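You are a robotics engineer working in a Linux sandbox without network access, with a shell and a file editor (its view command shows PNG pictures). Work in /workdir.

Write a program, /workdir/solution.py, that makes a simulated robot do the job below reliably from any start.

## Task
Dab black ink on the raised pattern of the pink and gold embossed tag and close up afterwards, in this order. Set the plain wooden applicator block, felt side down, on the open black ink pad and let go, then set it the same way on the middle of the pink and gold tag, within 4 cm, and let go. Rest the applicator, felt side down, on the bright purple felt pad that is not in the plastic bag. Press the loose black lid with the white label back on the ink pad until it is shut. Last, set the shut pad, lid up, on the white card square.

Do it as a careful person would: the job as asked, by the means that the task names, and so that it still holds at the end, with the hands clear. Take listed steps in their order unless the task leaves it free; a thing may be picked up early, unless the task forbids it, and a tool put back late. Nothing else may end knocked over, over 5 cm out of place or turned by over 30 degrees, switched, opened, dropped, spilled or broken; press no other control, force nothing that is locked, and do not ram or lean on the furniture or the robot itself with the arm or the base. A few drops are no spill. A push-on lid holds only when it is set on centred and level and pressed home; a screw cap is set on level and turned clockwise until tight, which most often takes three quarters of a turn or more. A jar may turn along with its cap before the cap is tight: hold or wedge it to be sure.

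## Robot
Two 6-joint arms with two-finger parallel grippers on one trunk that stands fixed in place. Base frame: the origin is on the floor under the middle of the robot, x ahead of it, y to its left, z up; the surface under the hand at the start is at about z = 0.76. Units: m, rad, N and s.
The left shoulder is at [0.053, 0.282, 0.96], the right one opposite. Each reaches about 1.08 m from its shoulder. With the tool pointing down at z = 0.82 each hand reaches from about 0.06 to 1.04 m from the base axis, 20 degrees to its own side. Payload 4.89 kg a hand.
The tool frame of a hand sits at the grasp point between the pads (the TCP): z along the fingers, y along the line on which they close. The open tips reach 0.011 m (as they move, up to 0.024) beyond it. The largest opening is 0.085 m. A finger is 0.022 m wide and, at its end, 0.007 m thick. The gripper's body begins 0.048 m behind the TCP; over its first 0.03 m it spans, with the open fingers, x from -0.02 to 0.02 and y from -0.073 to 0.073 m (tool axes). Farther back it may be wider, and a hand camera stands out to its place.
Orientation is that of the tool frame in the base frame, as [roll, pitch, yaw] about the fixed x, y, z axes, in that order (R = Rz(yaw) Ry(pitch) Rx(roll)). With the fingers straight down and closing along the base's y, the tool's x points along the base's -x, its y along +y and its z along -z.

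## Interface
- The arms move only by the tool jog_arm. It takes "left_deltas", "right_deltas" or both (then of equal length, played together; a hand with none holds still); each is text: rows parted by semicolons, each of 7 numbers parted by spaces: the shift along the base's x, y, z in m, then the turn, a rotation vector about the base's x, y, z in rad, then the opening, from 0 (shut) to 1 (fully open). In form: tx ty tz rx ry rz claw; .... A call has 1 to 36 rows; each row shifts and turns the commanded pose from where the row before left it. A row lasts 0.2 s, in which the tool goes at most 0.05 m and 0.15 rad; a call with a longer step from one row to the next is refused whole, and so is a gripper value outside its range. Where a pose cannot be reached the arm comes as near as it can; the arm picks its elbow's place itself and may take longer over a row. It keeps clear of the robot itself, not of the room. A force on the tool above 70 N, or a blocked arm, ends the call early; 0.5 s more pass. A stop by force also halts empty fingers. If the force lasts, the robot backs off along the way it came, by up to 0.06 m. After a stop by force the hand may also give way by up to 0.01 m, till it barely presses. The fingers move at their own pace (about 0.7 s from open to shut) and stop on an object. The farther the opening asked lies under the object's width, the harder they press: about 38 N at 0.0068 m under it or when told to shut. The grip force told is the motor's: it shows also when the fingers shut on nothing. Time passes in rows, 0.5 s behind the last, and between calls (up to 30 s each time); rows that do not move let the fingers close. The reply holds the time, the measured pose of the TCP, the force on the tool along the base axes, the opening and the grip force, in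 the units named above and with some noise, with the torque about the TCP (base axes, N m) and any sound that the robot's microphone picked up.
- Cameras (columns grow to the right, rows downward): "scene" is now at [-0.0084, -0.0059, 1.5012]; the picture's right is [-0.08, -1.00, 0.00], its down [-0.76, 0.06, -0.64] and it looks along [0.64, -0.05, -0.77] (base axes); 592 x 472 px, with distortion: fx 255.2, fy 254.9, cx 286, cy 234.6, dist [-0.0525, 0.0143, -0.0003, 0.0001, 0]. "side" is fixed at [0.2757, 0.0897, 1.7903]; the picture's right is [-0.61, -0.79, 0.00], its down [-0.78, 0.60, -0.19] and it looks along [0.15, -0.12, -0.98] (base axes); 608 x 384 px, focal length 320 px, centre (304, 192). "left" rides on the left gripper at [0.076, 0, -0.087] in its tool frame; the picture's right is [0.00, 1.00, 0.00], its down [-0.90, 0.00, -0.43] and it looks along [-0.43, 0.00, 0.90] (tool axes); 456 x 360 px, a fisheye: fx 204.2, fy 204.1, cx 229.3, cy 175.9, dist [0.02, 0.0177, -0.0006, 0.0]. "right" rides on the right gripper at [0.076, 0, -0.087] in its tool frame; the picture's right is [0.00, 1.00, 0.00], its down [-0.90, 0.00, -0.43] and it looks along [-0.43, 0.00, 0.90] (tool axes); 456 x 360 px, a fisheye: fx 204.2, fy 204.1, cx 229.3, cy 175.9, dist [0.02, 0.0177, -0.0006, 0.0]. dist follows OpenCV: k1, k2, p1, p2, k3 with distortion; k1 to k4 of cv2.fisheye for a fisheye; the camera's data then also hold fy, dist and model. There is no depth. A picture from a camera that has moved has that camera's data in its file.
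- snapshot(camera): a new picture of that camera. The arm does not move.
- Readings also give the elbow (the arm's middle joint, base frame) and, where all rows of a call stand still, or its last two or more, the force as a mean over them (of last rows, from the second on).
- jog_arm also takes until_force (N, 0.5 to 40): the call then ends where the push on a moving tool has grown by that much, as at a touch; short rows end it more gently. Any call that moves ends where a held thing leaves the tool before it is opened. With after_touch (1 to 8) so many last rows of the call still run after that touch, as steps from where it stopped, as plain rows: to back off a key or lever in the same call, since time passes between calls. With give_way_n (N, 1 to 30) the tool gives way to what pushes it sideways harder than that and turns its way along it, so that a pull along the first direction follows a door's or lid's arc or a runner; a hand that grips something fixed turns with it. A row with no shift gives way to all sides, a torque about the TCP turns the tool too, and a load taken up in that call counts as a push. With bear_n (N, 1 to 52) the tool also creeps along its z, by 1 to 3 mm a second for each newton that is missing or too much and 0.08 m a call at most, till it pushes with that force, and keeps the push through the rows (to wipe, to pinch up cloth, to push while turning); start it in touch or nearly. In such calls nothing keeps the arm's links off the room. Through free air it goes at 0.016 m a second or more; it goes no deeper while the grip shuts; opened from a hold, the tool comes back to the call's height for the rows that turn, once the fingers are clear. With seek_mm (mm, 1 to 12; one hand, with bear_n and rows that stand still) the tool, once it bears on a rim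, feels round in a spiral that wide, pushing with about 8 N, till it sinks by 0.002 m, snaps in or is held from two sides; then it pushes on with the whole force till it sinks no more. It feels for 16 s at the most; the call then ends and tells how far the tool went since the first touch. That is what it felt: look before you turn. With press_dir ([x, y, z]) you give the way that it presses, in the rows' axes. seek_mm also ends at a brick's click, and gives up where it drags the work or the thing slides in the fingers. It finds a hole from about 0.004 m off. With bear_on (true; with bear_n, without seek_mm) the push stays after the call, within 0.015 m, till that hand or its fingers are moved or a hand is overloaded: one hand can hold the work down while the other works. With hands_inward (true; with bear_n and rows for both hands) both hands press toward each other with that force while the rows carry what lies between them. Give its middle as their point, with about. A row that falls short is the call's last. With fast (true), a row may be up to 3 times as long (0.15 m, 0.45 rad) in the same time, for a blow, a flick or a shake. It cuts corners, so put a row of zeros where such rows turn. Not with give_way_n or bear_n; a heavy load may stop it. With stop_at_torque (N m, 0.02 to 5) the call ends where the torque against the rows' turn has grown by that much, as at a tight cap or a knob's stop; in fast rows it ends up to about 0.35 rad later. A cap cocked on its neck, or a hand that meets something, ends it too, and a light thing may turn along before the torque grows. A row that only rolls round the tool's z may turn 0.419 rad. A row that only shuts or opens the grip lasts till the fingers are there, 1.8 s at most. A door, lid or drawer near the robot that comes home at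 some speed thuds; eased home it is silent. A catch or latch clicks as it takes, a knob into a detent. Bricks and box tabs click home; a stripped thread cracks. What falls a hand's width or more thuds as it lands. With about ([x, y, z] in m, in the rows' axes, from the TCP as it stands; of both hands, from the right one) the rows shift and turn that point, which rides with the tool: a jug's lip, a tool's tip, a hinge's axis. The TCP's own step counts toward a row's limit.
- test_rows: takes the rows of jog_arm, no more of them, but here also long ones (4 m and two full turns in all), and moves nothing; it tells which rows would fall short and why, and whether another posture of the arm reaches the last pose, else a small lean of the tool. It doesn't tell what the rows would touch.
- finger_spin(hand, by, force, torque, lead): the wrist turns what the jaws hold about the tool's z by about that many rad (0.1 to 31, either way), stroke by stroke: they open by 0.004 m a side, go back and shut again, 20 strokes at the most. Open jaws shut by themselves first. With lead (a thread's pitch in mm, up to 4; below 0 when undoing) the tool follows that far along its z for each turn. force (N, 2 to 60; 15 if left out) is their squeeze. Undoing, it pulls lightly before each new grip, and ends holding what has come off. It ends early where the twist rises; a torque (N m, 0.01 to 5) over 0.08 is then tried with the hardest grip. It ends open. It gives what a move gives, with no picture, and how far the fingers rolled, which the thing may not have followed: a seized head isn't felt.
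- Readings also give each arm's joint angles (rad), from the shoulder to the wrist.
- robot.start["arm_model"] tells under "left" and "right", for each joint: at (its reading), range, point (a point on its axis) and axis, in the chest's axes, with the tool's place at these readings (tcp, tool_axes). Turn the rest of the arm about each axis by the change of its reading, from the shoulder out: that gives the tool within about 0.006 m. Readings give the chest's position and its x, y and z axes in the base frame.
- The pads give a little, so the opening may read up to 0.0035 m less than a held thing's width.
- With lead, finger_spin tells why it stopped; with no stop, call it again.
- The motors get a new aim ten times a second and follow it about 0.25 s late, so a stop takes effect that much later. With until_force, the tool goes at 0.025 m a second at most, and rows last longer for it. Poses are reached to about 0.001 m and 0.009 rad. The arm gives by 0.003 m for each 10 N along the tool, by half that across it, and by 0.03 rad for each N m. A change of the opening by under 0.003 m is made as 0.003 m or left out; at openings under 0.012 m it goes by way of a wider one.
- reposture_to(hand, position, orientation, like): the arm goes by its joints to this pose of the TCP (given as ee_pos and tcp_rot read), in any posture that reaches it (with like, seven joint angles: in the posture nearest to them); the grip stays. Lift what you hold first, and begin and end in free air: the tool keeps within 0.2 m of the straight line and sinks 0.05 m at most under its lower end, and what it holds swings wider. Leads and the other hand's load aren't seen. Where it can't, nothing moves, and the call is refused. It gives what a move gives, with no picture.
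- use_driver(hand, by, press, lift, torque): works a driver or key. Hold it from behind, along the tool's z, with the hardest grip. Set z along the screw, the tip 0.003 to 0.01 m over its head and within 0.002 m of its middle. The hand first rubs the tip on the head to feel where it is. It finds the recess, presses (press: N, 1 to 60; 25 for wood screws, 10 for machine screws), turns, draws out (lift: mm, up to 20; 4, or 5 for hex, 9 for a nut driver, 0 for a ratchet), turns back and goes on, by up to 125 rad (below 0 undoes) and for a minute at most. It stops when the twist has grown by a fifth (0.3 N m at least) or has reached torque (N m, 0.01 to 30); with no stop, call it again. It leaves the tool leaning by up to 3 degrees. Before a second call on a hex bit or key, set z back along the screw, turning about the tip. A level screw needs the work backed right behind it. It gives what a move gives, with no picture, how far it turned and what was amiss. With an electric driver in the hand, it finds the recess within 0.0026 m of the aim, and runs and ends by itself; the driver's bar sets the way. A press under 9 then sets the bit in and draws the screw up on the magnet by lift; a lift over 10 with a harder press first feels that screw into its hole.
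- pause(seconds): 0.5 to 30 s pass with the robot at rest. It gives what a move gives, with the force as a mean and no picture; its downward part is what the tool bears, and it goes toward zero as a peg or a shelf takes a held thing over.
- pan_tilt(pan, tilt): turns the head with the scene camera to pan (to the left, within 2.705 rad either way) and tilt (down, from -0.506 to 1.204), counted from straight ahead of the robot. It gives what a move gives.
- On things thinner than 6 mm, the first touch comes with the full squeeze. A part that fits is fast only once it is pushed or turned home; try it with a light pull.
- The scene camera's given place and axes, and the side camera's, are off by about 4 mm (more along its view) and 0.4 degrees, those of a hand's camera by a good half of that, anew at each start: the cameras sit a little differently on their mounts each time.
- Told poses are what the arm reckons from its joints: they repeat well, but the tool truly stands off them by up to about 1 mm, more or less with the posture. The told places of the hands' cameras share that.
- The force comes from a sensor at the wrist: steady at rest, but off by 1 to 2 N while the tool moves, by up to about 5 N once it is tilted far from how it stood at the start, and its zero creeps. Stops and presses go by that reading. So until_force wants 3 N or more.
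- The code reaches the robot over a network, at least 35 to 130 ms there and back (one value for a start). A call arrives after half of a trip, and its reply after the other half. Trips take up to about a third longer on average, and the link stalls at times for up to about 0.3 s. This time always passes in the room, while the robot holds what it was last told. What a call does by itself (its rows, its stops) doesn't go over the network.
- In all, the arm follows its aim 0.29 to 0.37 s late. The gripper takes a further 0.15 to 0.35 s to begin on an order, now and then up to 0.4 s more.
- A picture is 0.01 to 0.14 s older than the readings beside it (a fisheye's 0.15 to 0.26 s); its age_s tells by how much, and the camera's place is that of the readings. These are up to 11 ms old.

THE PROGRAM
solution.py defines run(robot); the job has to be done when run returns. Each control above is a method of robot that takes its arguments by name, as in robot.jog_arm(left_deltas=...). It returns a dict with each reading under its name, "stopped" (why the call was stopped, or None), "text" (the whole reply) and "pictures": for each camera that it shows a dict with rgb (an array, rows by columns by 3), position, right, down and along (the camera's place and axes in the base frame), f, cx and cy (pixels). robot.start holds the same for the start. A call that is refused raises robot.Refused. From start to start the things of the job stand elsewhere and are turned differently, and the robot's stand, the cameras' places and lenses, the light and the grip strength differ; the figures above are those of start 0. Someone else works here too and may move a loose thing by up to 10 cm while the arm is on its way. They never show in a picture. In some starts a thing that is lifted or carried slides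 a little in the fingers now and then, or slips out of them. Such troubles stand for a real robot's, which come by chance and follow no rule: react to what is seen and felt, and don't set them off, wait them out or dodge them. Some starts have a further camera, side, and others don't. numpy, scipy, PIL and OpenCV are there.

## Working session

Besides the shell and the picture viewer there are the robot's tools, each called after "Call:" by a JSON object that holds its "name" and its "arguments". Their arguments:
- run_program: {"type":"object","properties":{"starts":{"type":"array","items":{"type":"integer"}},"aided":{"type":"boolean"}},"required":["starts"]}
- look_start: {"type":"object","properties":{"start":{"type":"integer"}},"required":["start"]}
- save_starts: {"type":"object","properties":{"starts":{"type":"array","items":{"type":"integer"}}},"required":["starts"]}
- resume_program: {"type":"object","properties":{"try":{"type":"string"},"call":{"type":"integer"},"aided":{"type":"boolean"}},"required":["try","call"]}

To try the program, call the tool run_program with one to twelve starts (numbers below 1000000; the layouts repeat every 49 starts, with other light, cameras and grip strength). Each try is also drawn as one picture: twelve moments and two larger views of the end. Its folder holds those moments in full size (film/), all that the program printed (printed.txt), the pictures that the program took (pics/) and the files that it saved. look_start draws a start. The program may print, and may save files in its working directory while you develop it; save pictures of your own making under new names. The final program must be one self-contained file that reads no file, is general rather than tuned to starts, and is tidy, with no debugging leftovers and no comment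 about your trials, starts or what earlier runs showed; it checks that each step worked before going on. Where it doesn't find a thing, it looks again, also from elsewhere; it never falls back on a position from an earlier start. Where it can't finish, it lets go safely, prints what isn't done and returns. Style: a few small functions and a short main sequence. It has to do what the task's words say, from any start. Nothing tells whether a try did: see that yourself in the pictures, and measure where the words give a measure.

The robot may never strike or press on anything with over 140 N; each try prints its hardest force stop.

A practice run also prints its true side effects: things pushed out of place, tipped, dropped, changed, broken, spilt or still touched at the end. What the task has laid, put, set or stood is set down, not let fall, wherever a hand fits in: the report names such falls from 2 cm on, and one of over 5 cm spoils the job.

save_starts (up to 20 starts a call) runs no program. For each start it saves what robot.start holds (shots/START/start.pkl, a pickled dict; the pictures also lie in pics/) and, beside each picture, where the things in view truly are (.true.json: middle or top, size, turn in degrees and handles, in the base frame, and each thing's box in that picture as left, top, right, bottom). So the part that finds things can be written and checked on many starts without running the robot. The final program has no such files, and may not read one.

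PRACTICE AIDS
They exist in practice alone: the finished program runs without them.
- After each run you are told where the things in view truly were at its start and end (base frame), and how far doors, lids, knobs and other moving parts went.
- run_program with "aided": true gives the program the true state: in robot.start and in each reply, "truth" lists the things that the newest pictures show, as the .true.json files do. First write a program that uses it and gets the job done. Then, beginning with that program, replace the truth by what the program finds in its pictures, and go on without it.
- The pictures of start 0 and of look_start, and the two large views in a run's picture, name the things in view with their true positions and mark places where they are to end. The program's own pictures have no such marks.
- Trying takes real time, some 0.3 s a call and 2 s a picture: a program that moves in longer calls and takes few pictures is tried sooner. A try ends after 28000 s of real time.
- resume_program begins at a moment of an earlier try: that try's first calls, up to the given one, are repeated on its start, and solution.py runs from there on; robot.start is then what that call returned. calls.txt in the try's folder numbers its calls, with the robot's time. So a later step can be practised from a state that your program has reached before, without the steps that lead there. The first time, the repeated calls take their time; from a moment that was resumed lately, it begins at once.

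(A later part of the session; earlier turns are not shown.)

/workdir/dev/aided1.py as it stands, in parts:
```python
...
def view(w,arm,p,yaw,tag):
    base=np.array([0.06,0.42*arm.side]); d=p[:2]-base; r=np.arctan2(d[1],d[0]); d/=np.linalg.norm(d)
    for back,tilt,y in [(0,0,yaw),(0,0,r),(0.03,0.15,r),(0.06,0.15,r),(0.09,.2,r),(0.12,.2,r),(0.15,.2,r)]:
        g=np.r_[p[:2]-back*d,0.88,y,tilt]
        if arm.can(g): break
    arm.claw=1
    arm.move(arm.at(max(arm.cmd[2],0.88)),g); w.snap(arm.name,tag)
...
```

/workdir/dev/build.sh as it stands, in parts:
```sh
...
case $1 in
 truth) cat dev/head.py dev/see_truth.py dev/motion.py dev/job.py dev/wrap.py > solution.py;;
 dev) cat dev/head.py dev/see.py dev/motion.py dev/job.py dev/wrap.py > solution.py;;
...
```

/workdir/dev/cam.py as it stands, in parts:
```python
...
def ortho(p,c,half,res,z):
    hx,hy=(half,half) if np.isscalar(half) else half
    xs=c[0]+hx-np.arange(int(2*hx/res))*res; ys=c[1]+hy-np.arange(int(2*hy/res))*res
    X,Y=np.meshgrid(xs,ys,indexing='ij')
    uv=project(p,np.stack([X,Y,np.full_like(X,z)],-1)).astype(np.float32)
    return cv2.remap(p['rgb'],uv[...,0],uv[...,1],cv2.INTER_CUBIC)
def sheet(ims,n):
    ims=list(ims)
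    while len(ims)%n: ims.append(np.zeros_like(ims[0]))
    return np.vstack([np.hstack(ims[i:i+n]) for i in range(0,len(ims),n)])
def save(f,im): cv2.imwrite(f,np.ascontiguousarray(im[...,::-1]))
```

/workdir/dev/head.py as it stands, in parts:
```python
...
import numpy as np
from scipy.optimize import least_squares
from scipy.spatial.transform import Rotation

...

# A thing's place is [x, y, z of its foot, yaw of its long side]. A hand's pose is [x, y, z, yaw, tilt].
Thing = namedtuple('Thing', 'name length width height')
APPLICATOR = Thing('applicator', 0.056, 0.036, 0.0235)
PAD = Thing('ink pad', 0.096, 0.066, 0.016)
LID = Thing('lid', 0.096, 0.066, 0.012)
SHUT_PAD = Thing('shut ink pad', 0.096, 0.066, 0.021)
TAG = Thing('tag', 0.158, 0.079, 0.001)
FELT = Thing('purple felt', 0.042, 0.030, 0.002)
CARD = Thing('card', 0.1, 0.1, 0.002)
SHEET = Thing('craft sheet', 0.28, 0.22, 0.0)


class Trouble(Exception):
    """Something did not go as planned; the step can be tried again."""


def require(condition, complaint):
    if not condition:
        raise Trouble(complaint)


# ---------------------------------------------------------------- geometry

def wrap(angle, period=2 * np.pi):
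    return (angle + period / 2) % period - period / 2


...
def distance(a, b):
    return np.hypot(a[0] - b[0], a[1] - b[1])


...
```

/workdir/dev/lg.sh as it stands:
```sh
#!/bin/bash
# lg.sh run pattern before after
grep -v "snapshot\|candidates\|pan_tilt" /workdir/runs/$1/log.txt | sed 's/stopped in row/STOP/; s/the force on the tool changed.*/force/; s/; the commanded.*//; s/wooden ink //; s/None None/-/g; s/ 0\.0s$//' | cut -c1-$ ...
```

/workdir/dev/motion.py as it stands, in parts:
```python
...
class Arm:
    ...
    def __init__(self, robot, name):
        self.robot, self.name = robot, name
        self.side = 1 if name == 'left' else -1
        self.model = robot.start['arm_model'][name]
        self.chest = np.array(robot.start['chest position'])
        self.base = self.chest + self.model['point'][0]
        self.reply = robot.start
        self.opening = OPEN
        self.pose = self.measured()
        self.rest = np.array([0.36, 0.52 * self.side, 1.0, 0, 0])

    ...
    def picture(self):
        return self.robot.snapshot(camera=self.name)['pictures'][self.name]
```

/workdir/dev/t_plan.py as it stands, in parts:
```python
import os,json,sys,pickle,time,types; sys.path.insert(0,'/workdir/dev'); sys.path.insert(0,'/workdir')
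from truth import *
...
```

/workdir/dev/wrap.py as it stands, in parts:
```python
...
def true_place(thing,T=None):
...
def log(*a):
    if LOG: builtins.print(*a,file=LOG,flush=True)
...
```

```bash
cd /workdir; dev/lg.sh 021_start75 PRINT 4 3; dev/lg.sh 021_start80 PRINT 4 3; grep -h "confirm \(appl\|lid\|shut\)" runs/021_start*/log.txt | python3 -c "
import sys,re
for l in sys.stdin:
    v=[float(x) for x in re.findall(r'-?\d+\.?\d*',l)]
    if 'None true' in l: print(l.strip()); continue
    if abs(v[2]-v[6])>0.0016 or v[8]>1: print(l.strip())
"; grep -h "heard" runs/021_start*/log.txt | sed 's/.*heard/heard/; s/stopped.*//' | sort | uniq -c
```

```text
60 l 7 5 t 125.5 [0.4702, 0.0001, 0.7798] [-89.9  -0.2] [-0.2, -0.9, 0.7] 0.0803
61 l 1  t 127.7 [0.4701, 0.0001, 0.7798] [-89.9  -0.2] [-0.2, -0.8, 0.7] 0.066
62 l 15  t 131.0 [0.6256, -0.1703, 0.8149] [-83.7  -0.1] [-0.3, -0.2, 0.0] 0.0 STOP 12 (left hand): the held thing left the tool
   MOVED ink pad lid [0.47, 0.0, 0.766] -90.0 -> [0.568, -0.108, 0.766] -86.0 0 None
PRINT lid onto ink pad: STOP 12 (left hand): the held thing left the tool
63 l 1  t 132.9 [0.6254, -0.1699, 0.8146] [-83.7  -0.1] [-0.4, -0.5, 0.1] 0.0809
64 l 23  t 138.2 [0.3593, 0.5196, 0.9999] [-0.1 -0.1] [-0.3, -0.9, -0.2] 0.0809
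67 r 16  t 143.3 [0.5845, -0.0971, 0.88] [31.6  0.2] [-0.3, 0.2, 0.8] 0.0853
85 r 1  t 188.6 [0.6403, 0.0121, 0.78] [15.   0.1] [-0.2, 0.3, 0.1] 0.066
86 r 13  t 191.5 [0.571, -0.171, 0.8149] [39.   0.1] [0.0, 0.4, -0.2] 0.008 STOP 11 (right hand): the held thing left the tool
   MOVED black ink pad [0.641, 0.013, 0.768] 15.0 -> [0.599, -0.104, 0.768] 30.0 0 None
   MOVED ink pad lid [0.641, 0.013, 0.775] -165.0 -> [0.599, -0.104, 0.775] -149.0 0 None
PRINT shut ink pad onto card: STOP 11 (right hand): the held thing left the tool
87 r 1  t 193.2 [0.5714, -0.1712, 0.8149] [39.1  0.4] [0.0, 0.1, -0.1] 0.0801
88 r 17  t 197.2 [0.3591, -0.5193, 1.0004] [-0.2  0.2] [-0.3, 0.6, -0.1] 0.0801
91 r 17  t 202.8 [0.6156, -0.0933, 0.8794] [30.2 -0. ] [-0.5, 0.2, -0.2] 0.0852
confirm applicator [0.58, -0.1, 0.795, 2.9845] true [0.58, -0.1, 0.791, 2.985] 0 0.0s
confirm applicator [0.43, 0.241, 0.795, 2.8798] true [0.43, 0.241, 0.791, 2.88] 1 0.0s
confirm applicator [0.882, 0.106, 0.795, 2.3038] true [0.882, 0.106, 0.792, 2.304] 1 0.0s
confirm applicator [0.58, -0.198, 0.795, -1.0472] true [0.58, -0.198, 0.793, -1.047] 0 0.0s
confirm applicator [0.39, 0.146, 0.795, -0.4887] true [0.39, 0.146, 0.791, -0.489] 0 0.0s
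confirm applicator [0.703, -0.218, 0.795, -2.8623] true [0.703, -0.218, 0.789, -2.862] 1 0.0s
confirm applicator [0.485, 0.239, 0.795, -2.0071] true [0.485, 0.239, 0.791, -2.007] 0 0.0s
confirm lid [0.72, -0.186, 0.795, -2.8623] true [0.72, -0.186, 0.792, -2.862] 0 0.0s
confirm shut ink pad [0.532, -0.185, 0.795, -2.7576] true [0.532, -0.185, 0.762, -2.758] 0 0.0s
confirm applicator [0.532, 0.284, 0.795, 2.9496] true [0.532, 0.284, 0.793, 2.95] 1 0.0s
confirm applicator [0.932, 0.105, 0.795, 2.3038] true [0.932, 0.105, 0.792, 2.304] 0 0.0s
confirm applicator [0.666, 0.019, 0.795, 0.2618] true [0.666, 0.019, 0.792, 0.262] 1 0.0s
confirm applicator [0.661, -0.084, 0.795, 1.9373] true [0.661, -0.084, 0.792, 1.937] 0 0.0s
confirm applicator [0.933, 0.055, 0.795, 2.3038] true [0.933, 0.055, 0.791, 2.304] 0 0.0s
confirm lid [0.678, -0.13, 0.795, -1.2043] true [0.678, -0.13, 0.803, -1.204] 0 0.0s
      1 heard: pop
      1 heard: snap
      9 heard: snap 
```

```bash
cd /workdir; cat > dev/moved.py <<'E'
import sys,re,glob
HELD={'applicator':['wooden ink applicator'],'lid':['ink pad lid'],'shut':['ink pad lid','black ink pad']}
for f in sorted(sum((glob.glob('/workdir/runs/%s*/log.txt'%a) for a in sys.argv[1:]),[])):
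    held=[];cur=None;last=''
    for l in open(f):
        if 'PLAN' in l: cur=l.split()[1]
        m=re.match(r'\d+ [lr] .*\] (0\.\d+)',l)
        if m:
            last=l
            if cur and min(abs(float(m.group(1))-w) for w in(.036,.056,.066))<.0012: held=HELD[cur]
        if 'recognise' in l or 'candidates' in l: held=[]
        m=re.match(r'\s+MOVED (.*?) \[(.*?)\].*-> \[(.*?)\]',l)
        if m and m.group(1) not in held:
            a,b=[[float(v) for v in m.group(i).split(',')] for i in(2,3)]
            if ((a[0]-b[0])**2+(a[1]-b[1])**2)**.5>0.008: print(f.split('/')[-2],last[:50],l.strip()[:130])
E
python3 dev/moved.py 020_start51 020_start54 021; grep -h "END" runs/021*/log.txt | cut -c1-150
```

```text
020_start51 21 l 36  t 63.2 [0.6879, 0.2108, 0.8155] [-12.     MOVED speckled grey felt pad [0.782, 0.245, 0.762] None -> [0.779, 0.256, 0.761] None None 0.761
020_start51 21 l 36  t 63.2 [0.6879, 0.2108, 0.8155] [-12.     MOVED black felt pad [0.8, 0.204, 0.774] None -> [0.797, 0.214, 0.762] None None 0.763
021_start71 119 r 3  t 252.6 [0.5249, -0.1856, 0.8155] [23.1   MOVED ink pad lid [0.484, -0.19, 0.778] -163.0 -> [0.49, -0.197, 0.811] -162.0 12 None
021_start71 121 r 2  t 253.7 [0.5025, -0.1942, 0.815] [22.   0 MOVED black ink pad [0.524, -0.186, 0.802] -156.0 -> [0.502, -0.194, 0.802] -157.0 1 None
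021_start71 121 r 2  t 253.7 [0.5025, -0.1942, 0.815] [22.   0 MOVED ink pad lid [0.49, -0.197, 0.811] -162.0 -> [0.468, -0.205, 0.81] -163.0 12 None
021_start90 109 l 10  t 275.9 [0.4686, -0.0486, 0.7843] [-90.2 MOVED black ink pad [0.67, -0.108, 0.768] 111.0 -> [0.469, -0.048, 0.769] 89.0 1 None
021_start90 124 l 11  t 310.2 [0.6776, -0.1299, 0.8152] [-68.9 MOVED black ink pad [0.47, -0.05, 0.768] 90.0 -> [0.678, -0.13, 0.803] 111.0 0 None
021_start90 126 l 10  t 313.1 [0.4699, -0.0497, 0.8156] [-89.8 MOVED black ink pad [0.678, -0.13, 0.803] 111.0 -> [0.47, -0.05, 0.803] 90.0 0 None
021_start90 140 r 1  t 339.6 [0.4698, -0.0481, 0.8039] [90.    MOVED black ink pad [0.47, -0.05, 0.768] 90.0 -> [0.484, -0.049, 0.768] 88.0 0 None
021_start90 140 r 1  t 339.6 [0.4698, -0.0481, 0.8039] [90.    MOVED ink pad lid [0.47, -0.05, 0.775] -90.0 -> [0.484, -0.049, 0.774] -91.0 0 None
021_start90 141 r 1  t 342.1 [0.47, -0.0481, 0.8034] [90.   0. MOVED black ink pad [0.484, -0.049, 0.768] 88.0 -> [0.465, -0.05, 0.768] 88.0 0 None
021_start90 141 r 1  t 342.1 [0.47, -0.0481, 0.8034] [90.   0. MOVED ink pad lid [0.484, -0.049, 0.774] -91.0 -> [0.465, -0.05, 0.775] -92.0 0 None
021_start90 149 r 1  t 361.6 [0.4644, -0.0477, 0.8038] [88.    MOVED black ink pad [0.465, -0.05, 0.768] 88.0 -> [0.474, -0.05, 0.768] 87.0 0 None
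021_start90 149 r 1  t 361.6 [0.4644, -0.0477, 0.8038] [88.    MOVED ink pad lid [0.465, -0.05, 0.775] -92.0 -> [0.474, -0.05, 0.774] -92.0 0 None
021_start90 150 r 1  t 364.4 [0.4645, -0.048, 0.8043] [88. -0. MOVED black ink pad [0.474, -0.05, 0.768] 87.0 -> [0.464, -0.049, 0.768] 87.0 0 None
021_start90 150 r 1  t 364.4 [0.4645, -0.048, 0.8043] [88. -0. MOVED ink pad lid [0.474, -0.05, 0.774] -92.0 -> [0.464, -0.049, 0.775] -92.0 0 None
021_start90 159 r 1  t 386.8 [0.4635, -0.0472, 0.8044] [88.1   MOVED black ink pad [0.47, -0.049, 0.768] 87.0 -> [0.458, -0.049, 0.768] 86.0 0 None
021_start90 159 r 1  t 386.8 [0.4635, -0.0472, 0.8044] [88.1   MOVED ink pad lid [0.47, -0.049, 0.774] -93.0 -> [0.458, -0.049, 0.775] -93.0 0 None
END ('wooden ink applicator', [0.916, 0.075, 0.776], [0.765, 0.786]) ('used brown applicator felt', [0.629, -0.256, 0.778], [0.776, 0.779]) ('purple f
END ('wooden ink applicator', [0.867, 0.124, 0.776], [0.765, 0.786]) ('used brown applicator felt', [0.867, 0.124, 0.764], [0.762, 0.766]) ('purple fe
END ('wooden ink applicator', [0.866, 0.074, 0.776], [0.765, 0.786]) ('used brown applicator felt', [0.866, 0.074, 0.764], [0.762, 0.765]) ('purple fe
END ('wooden ink applicator', [0.916, 0.123, 0.776], [0.765, 0.786]) ('used brown applicator felt', [0.525, 0.288, 0.763], [0.761, 0.764]) ('purple fe
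END ('wooden ink applicator', [0.966, 0.125, 0.776], [0.765, 0.786]) ('used brown applicator felt', [0.966, 0.125, 0.764], [0.762, 0.766]) ('purple fe
END ('wooden ink applicator', [0.918, 0.124, 0.776], [0.765, 0.786]) ('used brown applicator felt', [0.918, 0.125, 0.764], [0.762, 0.766]) ('purple fe
END ('wooden ink applicator', [0.916, 0.173, 0.776], [0.765, 0.786]) ('used brown applicator felt', [0.916, 0.173, 0.764], [0.762, 0.766]) ('purple fe
END ('wooden ink applicator', [0.865, 0.122, 0.776], [0.765, 0.786]) ('used brown applicator felt', [0.865, 0.122, 0.764], [0.762, 0.766]) ('purple fe
END ('wooden ink applicator', [0.917, 0.075, 0.776], [0.765, 0.786]) ('used brown applicator felt', [0.557, -0.308, 0.778], [0.776, 0.779]) ('purple f
END ('wooden ink applicator', [0.917, 0.076, 0.776], [0.765, 0.786]) ('purple felt pad', [0.916, 0.074, 0.762], None) ('black ink pad', [0.458, -0.049
```

```bash
cd /workdir; cat > dev/data.py <<'E'
import pickle,glob,numpy as np
def runs(*pats):
    for p in pats:
        for f in sorted(glob.glob('/workdir/runs/%s*/record.pkl'%p)):
            yield f.split('/')[-2],pickle.load(open(f,'rb'))
E
python3 - <<'E'
import sys; sys.path.insert(0,'/workdir/dev')
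from cam import *; from data import *
A=[];B=[];C=[]
for name,R in runs('020','021'):
    r=next(r for r in R if r['fn']=='recognise' and r['thing']=='ink pad'); t=r['true']
    g=lambda im:(255*(im/255.)**0.6).astype(np.uint8)
    a=g(ortho(r['pic'],t[:2],0.07,0.00056,0.771)); cv2.putText(a,name[4:],(3,14),0,0.5,(0,255,0),1); A.append(a)
    B.append(g(ortho(R[0]['pic'],t[:2],0.14,0.00112,0.771)))
save('/workdir/dev/v.png',np.vstack([sheet(A,7),sheet(B,7)]))
E
```

```text
(no output)
```

View /workdir/dev/v.png

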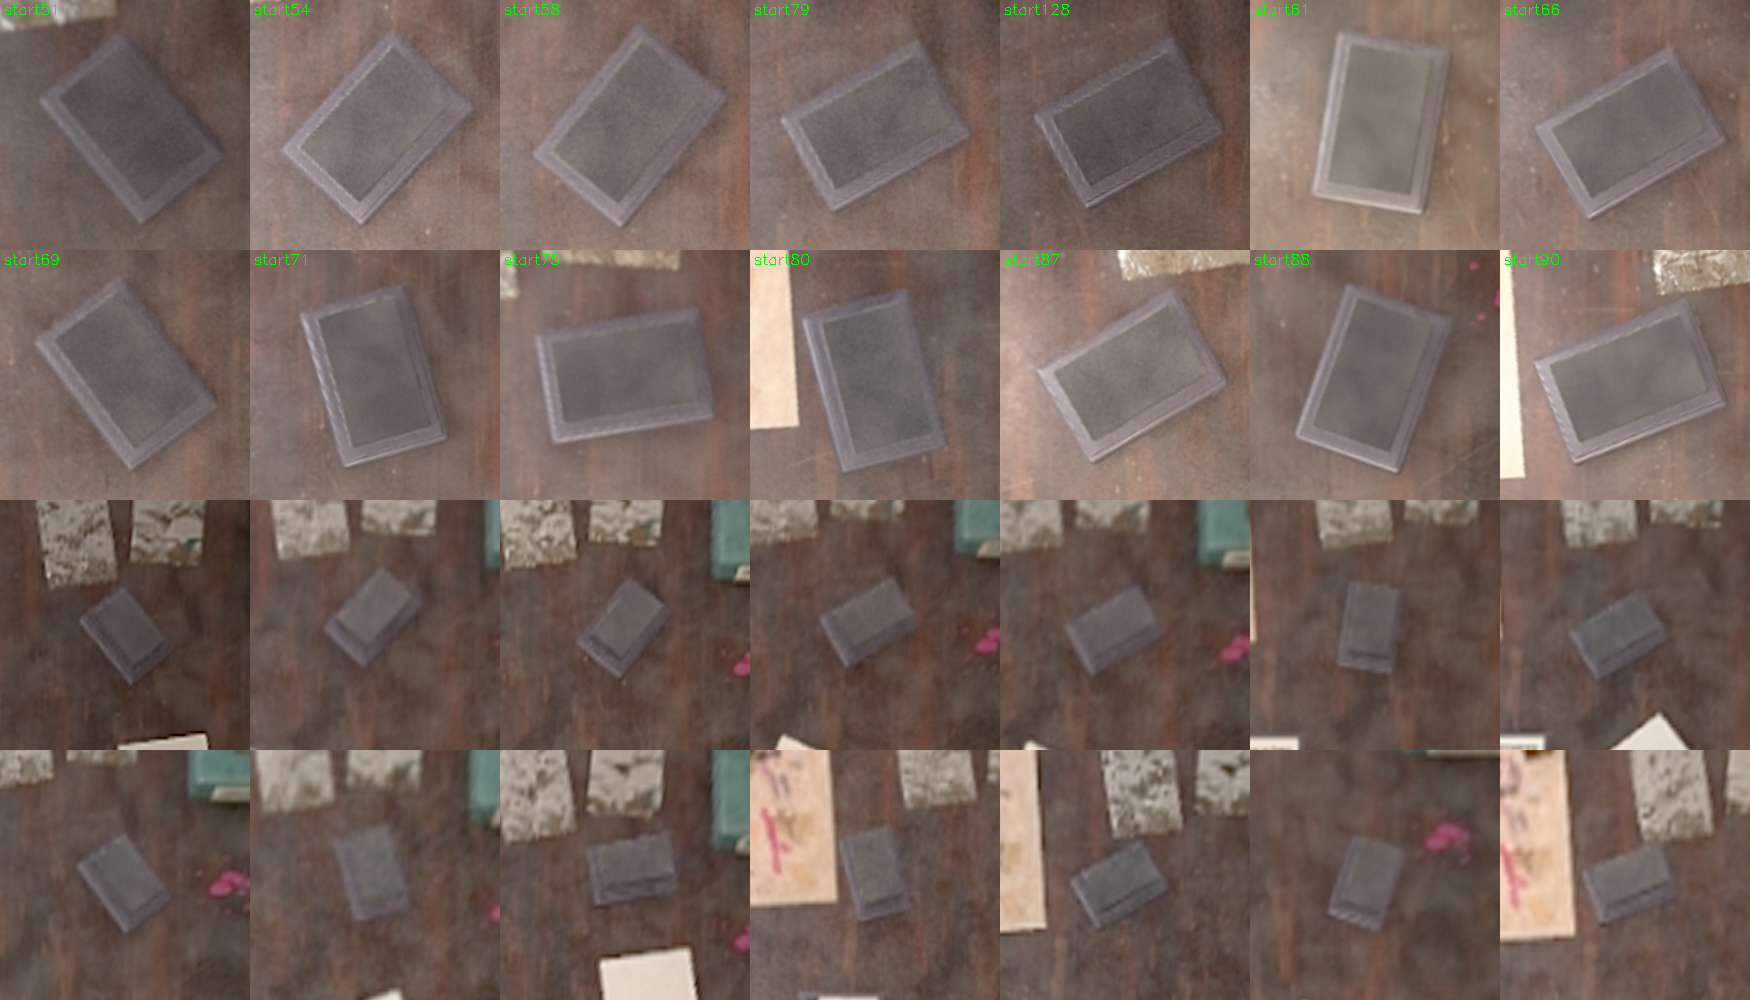

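```bash
cd /workdir; python3 - <<'E'
import sys; sys.path.insert(0,'/workdir/dev')
from cam import *; from data import *
A=[];B=[]
for name,R in runs('020','021'):
    r=[r for r in R if r['fn']=='confirm' and r['thing']=='lid']
    if not r or name[9:] not in('51','61','71','87','128'): continue
    im=r[0]['pic']['rgb'][70:280,140:320]
    g=lambda im:(255*(im/255.)**0.6).astype(np.uint8)
    A.append(cv2.resize(g(im),None,fx=2,fy=2,interpolation=cv2.INTER_CUBIC))
    L=np.log(cv2.GaussianBlur(im.astype(np.float32),(0,0),0.8)+6); b=L[...,2]-0.5*(L[...,0]+L[...,1]); b=np.clip((b-np.median(b))*500+128,0,255).astype(np.uint8)
    B.append(cv2.resize(np.dstack([b]*3),None,fx=2,fy=2,interpolation=cv2.INTER_CUBIC))
save('/workdir/dev/v.png',sheet(A+B,5))
E
```

```text
(no output)
```

View /workdir/dev/v.png

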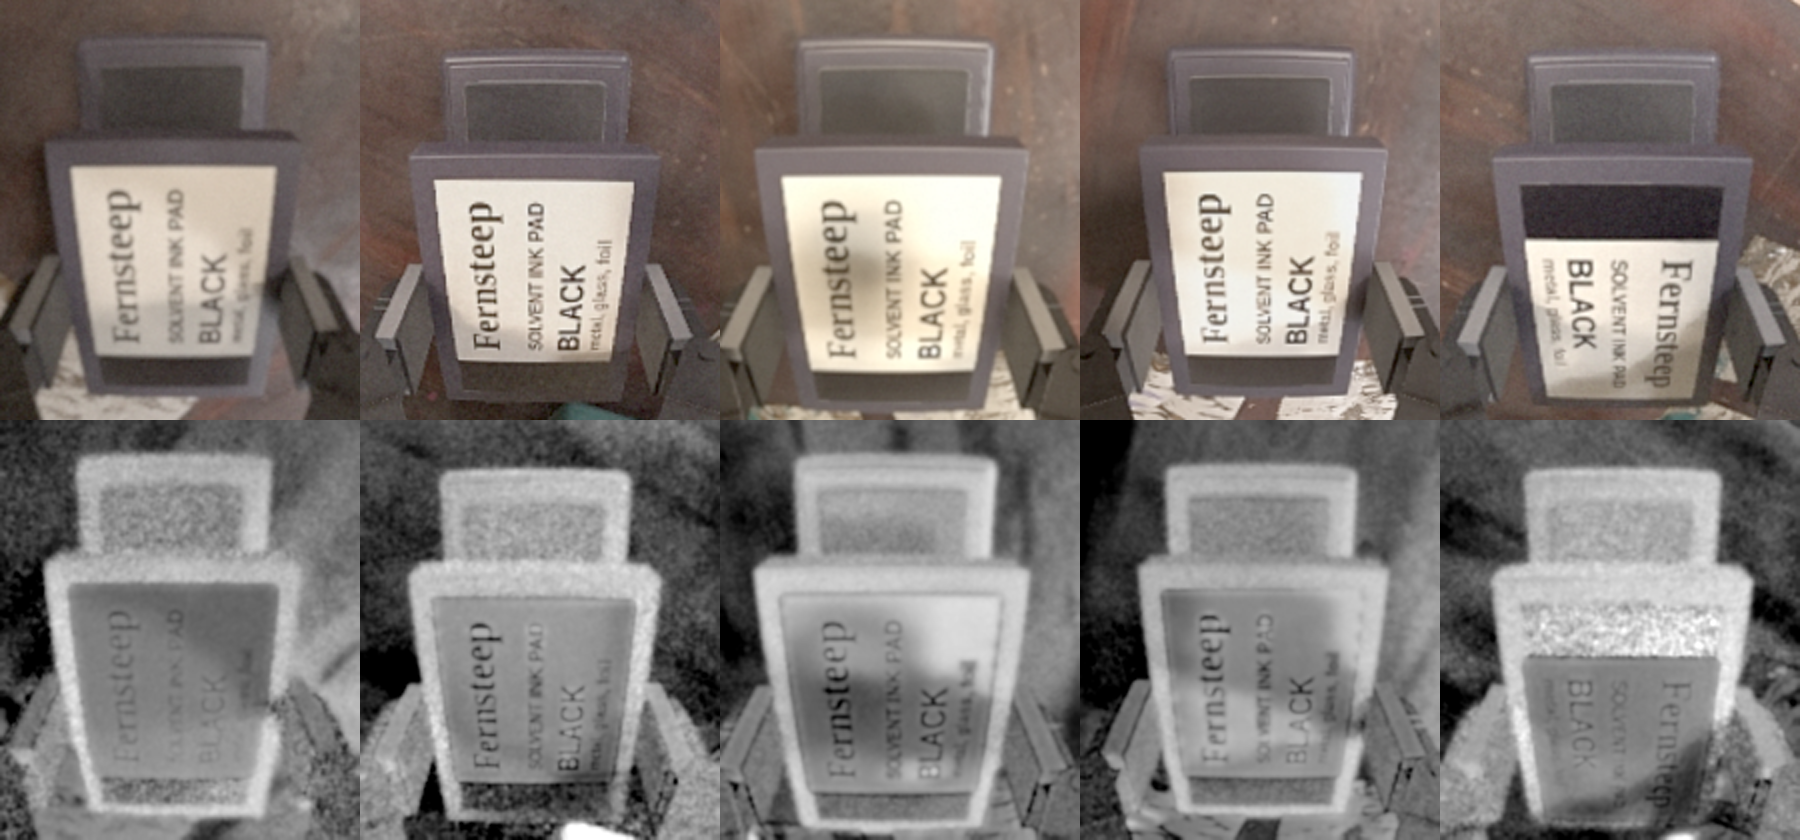

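```bash
cd /workdir; python3 - <<'E'
import sys; sys.path.insert(0,'/workdir/dev')
from cam import *; from data import *
def feats(rgb):
    im=cv2.GaussianBlur(rgb.astype(np.float32),(0,0),0.6); r,g,b=np.moveaxis(np.log(im+10),-1,0)
    rg=np.log(rgb[...,0]+25.)-np.log(rgb[...,1]+25.); rg=rg.astype(np.float32)
    sp=cv2.medianBlur(cv2.blur(np.abs(rg-cv2.medianBlur(rg,5)),(3,3)),5)
    return [(b-(r+g)/2+0.25)*3,(r-b)*0.7,(np.minimum(r,b)-g+0.3)*0.9,sp*8]
rows=[]
for name,R in runs('021_start71','021_start87','021_start61'):
    p=dict(R[0]['pic']); row=[ortho(p,(0.68,0),(0.43,0.5),0.0027,0.765)]
    for f in feats(p['rgb']):
        q=dict(p); q['rgb']=np.dstack([np.clip(f*255,0,255).astype(np.uint8)]*3); row.append(ortho(q,(0.68,0),(0.43,0.5),0.0027,0.765))
    rows+=row
save('/workdir/dev/v.png',sheet(rows,5))
E
```

```text
(no output)
```

View /workdir/dev/v.png

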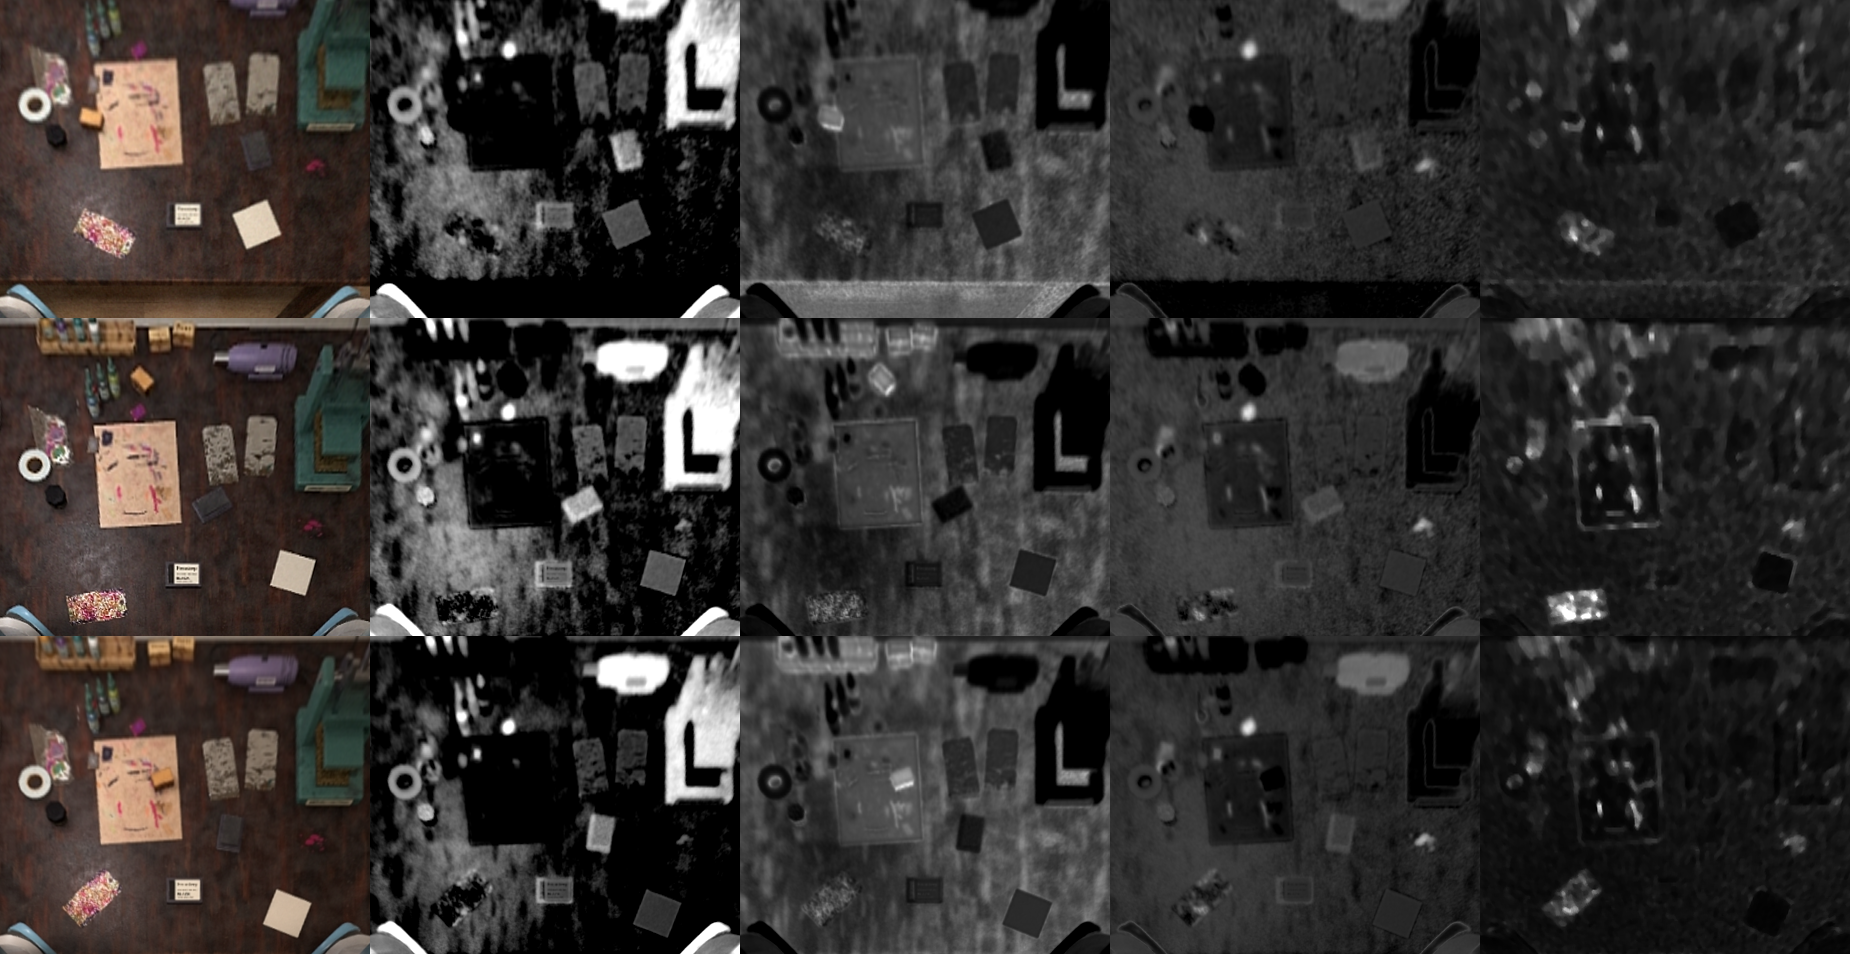

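```bash
cd /workdir; python3 - <<'E'
s=open('dev/head.py').read()
a=s.index("# A thing's place"); b=s.index("class Trouble")
s=s[:a]+'''# A thing's place is [x, y, z of its foot, yaw of its long side]. A hand's pose is [x, y, z, yaw, tilt].
# A thing is known by its outlines: boxes that stand out from their surroundings by a tint.
Thing = namedtuple('Thing', 'name length width height outlines')
Outline = namedtuple('Outline', 'tint length width bottom top offset', defaults=(0.0, 0.0, 0.0))


def lidded(name, height):
    return Thing(name, 0.096, 0.066, height, (Outline('white', 0.066, 0.052, height, height, 0.0075),
                                              Outline('blue', 0.096, 0.066, 0.0, height)))


APPLICATOR = Thing('applicator', 0.056, 0.036, 0.0235, (Outline('yellow', 0.056, 0.036, 0.003, 0.0235),))
PAD = Thing('ink pad', 0.096, 0.066, 0.016, (Outline('dark blue', 0.096, 0.066, 0.0, 0.008),))
LID = lidded('lid', 0.012)
SHUT_PAD = lidded('shut ink pad', 0.021)
TAG = Thing('tag', 0.158, 0.079, 0.001, (Outline('bright', 0.158, 0.079), Outline('speckled', 0.158, 0.079)))
FELT = Thing('purple felt', 0.04, 0.029, 0.002, (Outline('purple', 0.04, 0.029, 0.0, 0.001),))
CARD = Thing('card', 0.1, 0.1, 0.002, (Outline('bright', 0.1, 0.1, 0.0, 0.002),))
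SHEET = Thing('craft sheet', 0.28, 0.22, 0.0, (Outline('bright', 0.28, 0.22),))


'''+s[b:]
s=s.replace("from scipy.optimize import least_squares\n","from scipy.ndimage import map_coordinates\nfrom scipy.optimize import minimize\n")
open('dev/head.py','w').write(s)
E
cat > dev/see.py <<'E'
# ---------------------------------------------------------------- seeing

def tints(rgb):
    """Colour measures, each scaled so that a clear edge of its things is a step of 1 or more."""
    rgb = rgb.astype(np.float32)
    red, green, blue = np.moveaxis(np.log(rgb + 10), -1, 0)
    grey = rgb.mean(axis=2)
    bright = np.log(grey + 10)
    bluish = (blue - (red + green) / 2) / 0.1
    hue = np.log(rgb[..., 0] + 25) - np.log(rgb[..., 1] + 25)
    return {'bright': bright / 0.5,
            'white': grey / np.percentile(grey, 99) / 0.3,
            'blue': bluish,
            'dark blue': bluish - 8 * np.maximum(bright - np.median(bright[grey > 8]) - 0.7, 0),
            'yellow': (green - blue) / 0.25,
            'purple': (np.minimum(red, blue) - green) / 0.4,
            'speckled': cv2.medianBlur(cv2.blur(np.abs(hue - cv2.medianBlur(hue, 5)), (3, 3)), 5) / 0.025}


class View:
    """A picture with its camera, less the parts that the hand or a carried thing hides."""

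    def __init__(self, picture):
        self.picture = picture
        self.position = np.array(picture['position'])
        self.axes = np.array([picture['right'], picture['down'], picture['along']])
        self.tints = tints(picture['rgb'])
        self.hidden = np.zeros(picture['rgb'].shape[:2], np.uint8)
        self.blurred = {}

    def project(self, points):
        x, y, z = np.moveaxis((points - self.position) @ self.axes.T, -1, 0)
        camera, k = self.picture, self.picture['dist']
        if camera['model'] == 'fisheye':
            radius = np.hypot(x, y) + 1e-9
            angle = np.arctan2(radius, z)
            scale = angle * np.polyval([k[3], k[2], k[1], k[0], 1], angle ** 2) / radius
        else:
            z = np.maximum(z, 0.01)
            scale = np.polyval([k[4], k[1], k[0], 1], (x * x + y * y) / z ** 2) / z
        return np.stack([camera['f'] * scale * x + camera['cx'], camera['fy'] * scale * y + camera['cy']], -1)

    def hide(self, origin, axes, low, high):
        """Leave out what lies behind the box from low to high in the frame (origin, axes)."""
        points = origin + np.array(list(product(*np.linspace(low, high, 5).T))) @ axes.T
        cv2.fillConvexPoly(self.hidden, cv2.convexHull(self.project(points).astype(np.int32)), 1)
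        self.blurred = {}

    def sample(self, tint, blur, points):
        """The tint at these points, blurred by so many pixels; NaN where they can't be seen."""
        if (tint, blur) not in self.blurred:
            self.blurred[tint, blur] = np.where(self.hidden, np.nan, cv2.GaussianBlur(self.tints[tint], (0, 0), blur))
        return map_coordinates(self.blurred[tint, blur], np.moveaxis(self.project(points), -1, 0)[::-1], order=1, cval=np.nan)

    def pixel(self, place):
        """The size of a pixel at this place."""
        return np.linalg.norm(place[:3] - self.position) / self.picture['f']

    def steps(self, thing, places, gap, count):
        """How much more tint there is at gap inside the thing's outlines than outside: by place, side and point."""
        blur = round(max(0.7, 0.4 * gap / self.pixel(places.mean(axis=0))), 1)
        x, y, z, yaw = places.T[:, :, None, None]
        outward = np.exp(1j * yaw) * 1j ** np.arange(4)[:, None]
        found = []
        for outline in thing.outlines:
            half = np.array([outline.length, outline.width] * 2)[:, None] / 2
            along = (np.roll(half, 1) - gap) * np.linspace(-0.9, 0.9, count)
            edge = x + 1j * y + outline.offset * np.exp(1j * yaw) + outward * (half + 1j * along)
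            faces_camera = ((complex(*self.position[:2]) - edge) / outward).real > 0
            height = z + np.where(faces_camera, outline.bottom, outline.top)
            inner, outer = (self.sample(outline.tint, blur, np.stack([xy.real, xy.imag, height], -1))
                            for xy in (edge - gap * outward, edge + gap * outward))
            found.append(inner - outer)
        return np.concatenate(found, axis=1)

    def likeness(self, thing, places, gap, count=5):
        """From 0 to 1: whether all the thing's sides that are in view show at these places."""
        steps = np.tanh(self.steps(thing, places, gap, count))
        seen = np.isfinite(steps).sum(axis=2)
        sides = np.nansum(steps, axis=2) / np.maximum(seen, 1)
        weakest = np.where(seen > count / 4, sides, 1).min(axis=1)
        return (np.nansum(steps, axis=(1, 2)) / np.maximum(seen.sum(axis=1), 1) + weakest) / 2, seen.mean(axis=1) / count

    def fit(self, thing, place, gap, free_height=False):
        """The place near this one at which the thing's outlines are sharpest."""
        units = np.diag([gap, gap, 2 * gap, 2 * gap / thing.length])[[0, 1, 2, 3] if free_height else [0, 1, 3]]
        seen = np.isfinite(self.steps(thing, place[None], 1.5 * gap, 24))

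        def dullness(change):
            return -np.nansum(np.tanh(self.steps(thing, (place + change @ units)[None], gap, 24)[seen] / 4))

        simplex = np.vstack([np.zeros(len(units)), 0.7 * np.eye(len(units))])
        best = minimize(dullness, simplex[0], method='Nelder-Mead', options=dict(initial_simplex=simplex, xatol=0.02, fatol=1))
        return place + best.x @ units


def search(view, thing, low, high, z, count):
    """The likeliest places of the thing between the corners low and high, best first, with their likeness."""
    gap = thing.width / 7
    xy = np.array(list(product(*(np.arange(a, b, gap) for a, b in zip(low, high)))))
    tint = view.sample(thing.outlines[0].tint, 1.0, np.c_[xy, np.full(len(xy), z + thing.height / 2)])
    if thing.outlines[0].offset == 0 and np.isfinite(tint).any():
        xy = xy[tint > np.nanpercentile(tint, 60)]
    yaws = np.arange(0, np.pi * (2 if thing.outlines[0].offset else 1), np.pi / 14)
    places = np.c_[np.repeat(xy, len(yaws), axis=0), np.full(len(xy) * len(yaws), z), np.tile(yaws, len(xy))]
    scores = np.concatenate([np.prod(view.likeness(thing, part, gap), axis=0) for part in np.array_split(places, len(places) // 20000 + 1)])
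    found = []
    for _ in range(count):
        place = view.fit(thing, places[np.argmax(scores)], gap)
        found.append((np.prod(view.likeness(thing, place[None], gap, 12)), place))
        scores[np.hypot(*(places[:, :2] - places[np.argmax(scores), :2]).T) < thing.width] = -1
    return sorted(found, key=lambda entry: -entry[0])


E
cat > dev/t_over.py <<'E'
import sys,pickle,time,types,warnings; sys.path.insert(0,'/workdir/dev')
from data import *
def load():
    src=''.join(open('/workdir/dev/'+f).read() for f in ('head.py','see.py','motion.py','job.py','wrap.py'))
    S=types.ModuleType('S'); exec(src,S.__dict__); return S
if __name__=='__main__':
  S=load(); TH=[S.APPLICATOR,S.PAD,S.LID,S.TAG,S.FELT,S.CARD,S.SHEET]
  for name,R in runs(*sys.argv[1:]):
    v=S.View(R[0]['pic']); line='%-8s'%name[4:]; t0=time.time()
    for th in TH:
        t=next((r['true'] for r in R if r['thing']==th.name and r['true'] is not None),None)
        if t is None: t=S.true_place(th,R[0]['pic']['truth'])
        if t is None: line+=' |      ?     '; continue
        F=S.search(v,th,(0.25,-0.45),(1.12,0.52),S.TABLE,4)
        k=[i for i,f in enumerate(F) if S.distance(f[1],t)<0.02]
        o=max(f[0] for f in F if S.distance(f[1],t)>=0.02)
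        line+=' |%d %2d/%2d %2dmm%3d'%(k[0],F[k[0]][0]*100,o*100,S.distance(F[k[0]][1],t)*1e3,np.degrees(S.wrap(F[k[0]][1][3]-t[3],np.pi/2 if th is S.CARD else np.pi))) if k else ' |MISS /%2d       '%(o*100)
    print(line,'%.0fs'%(time.time()-t0))
E
python3 -c "
import pickle
R=pickle.load(open('runs/021_start61/record.pkl','rb')); print(R[0]['pic']['model'],R[0]['pic']['dist'])"; python3 dev/t_over.py 020 021
```

```text
radial [-0.0525  0.0143 -0.0003  0.0001  0.    ]
start51  |0 62/48  4mm  0 |0 94/70  5mm -1 |0 62/45  3mm -2 |0 85/22  2mm -2 |0 68/39  6mm -1 |0 99/73  6mm  0 |0 92/44  8mm  2 6s
start54  |0 60/52 16mm  1 |0 94/79 16mm  3 |0 71/42 12mm  0 |0 65/17 11mm -3 |0 62/37 17mm -1 |0 99/70 13mm  2 |0 88/47 18mm  0 6s
start58  |0 63/47  4mm  1 |0 95/77  2mm -1 |0 73/44  3mm -1 |0 77/23  3mm -2 |0 63/42 10mm 47 |0 99/72  1mm  0 |MISS /92        5s
start79  |MISS /50        |0 94/78 10mm -1 |0 75/49  9mm -1 |0 72/14 16mm -6 |0 64/42 16mm -3 |0 99/71  9mm -3 |0 93/46 12mm  2 6s
start128 |MISS /47        |0 94/79  9mm  0 |0 77/53 11mm  0 |0 64/20 16mm -6 |0 56/44 12mm  0 |0 99/71 10mm -3 |0 93/46  8mm  1 6s
start61  |0 60/44  7mm -1 |0 94/77  5mm -2 |0 74/43  3mm  0 |0 61/17  4mm -4 |0 64/37  4mm -2 |0 99/75  4mm -1 |0 92/45  2mm  2 6s
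start66  |2 38/42  3mm  1 |0 91/79  8mm -1 |0 73/49  7mm -1 |0 78/25  9mm -3 |0 54/40  7mm  0 |0 99/70  8mm  0 |0 92/45  4mm  1 6s
start69  |0 71/46  7mm  0 |0 94/80  2mm  0 |0 69/49  1mm -1 |0 77/26  1mm -5 |0 59/36  3mm  4 |0 99/71  5mm  1 |0 93/44  2mm  3 6s
start71  |0 56/51 16mm -1 |0 91/76  8mm -2 |0 74/46  7mm -1 |0 54/12 10mm -4 |0 51/36 14mm 10 |0 98/73  6mm  0 |0 89/37 10mm  2 6s
start75  |MISS /47        |0 90/78 16mm  2 |0 73/50 10mm  0 |0 71/23  6mm  0 |0 58/37 16mm -5 |0 99/71 15mm  0 |0 92/46 14mm  2 6s
start80  |0 67/52 11mm -3 |0 89/76  6mm  5 |0 71/45  7mm -1 |0 68/19  6mm -3 |0 62/36 10mm -6 |0 99/75  4mm  0 |0 93/43 10mm  2 6s
start87  |0 71/43  5mm  5 |0 95/80  9mm -2 |0 71/41  6mm -2 |0 81/27  6mm -5 |0 58/42  6mm  8 |0 99/74 10mm  4 |0 92/43  5mm  2 6s
start88  |3 29/39 13mm 15 |0 95/78  8mm  3 |0 79/47  6mm  0 |0 70/22  7mm -3 |0 51/37 12mm  4 |0 99/69  5mm  3 |0 93/49 10mm  2 6s
start90  |0 63/37  6mm  1 |0 94/80  7mm -3 |0 76/55  7mm  0 |0 79/18  6mm -4 |0 54/40  9mm  7 |0 99/71  8mm -3 |0 93/43  8mm  4 5s
```

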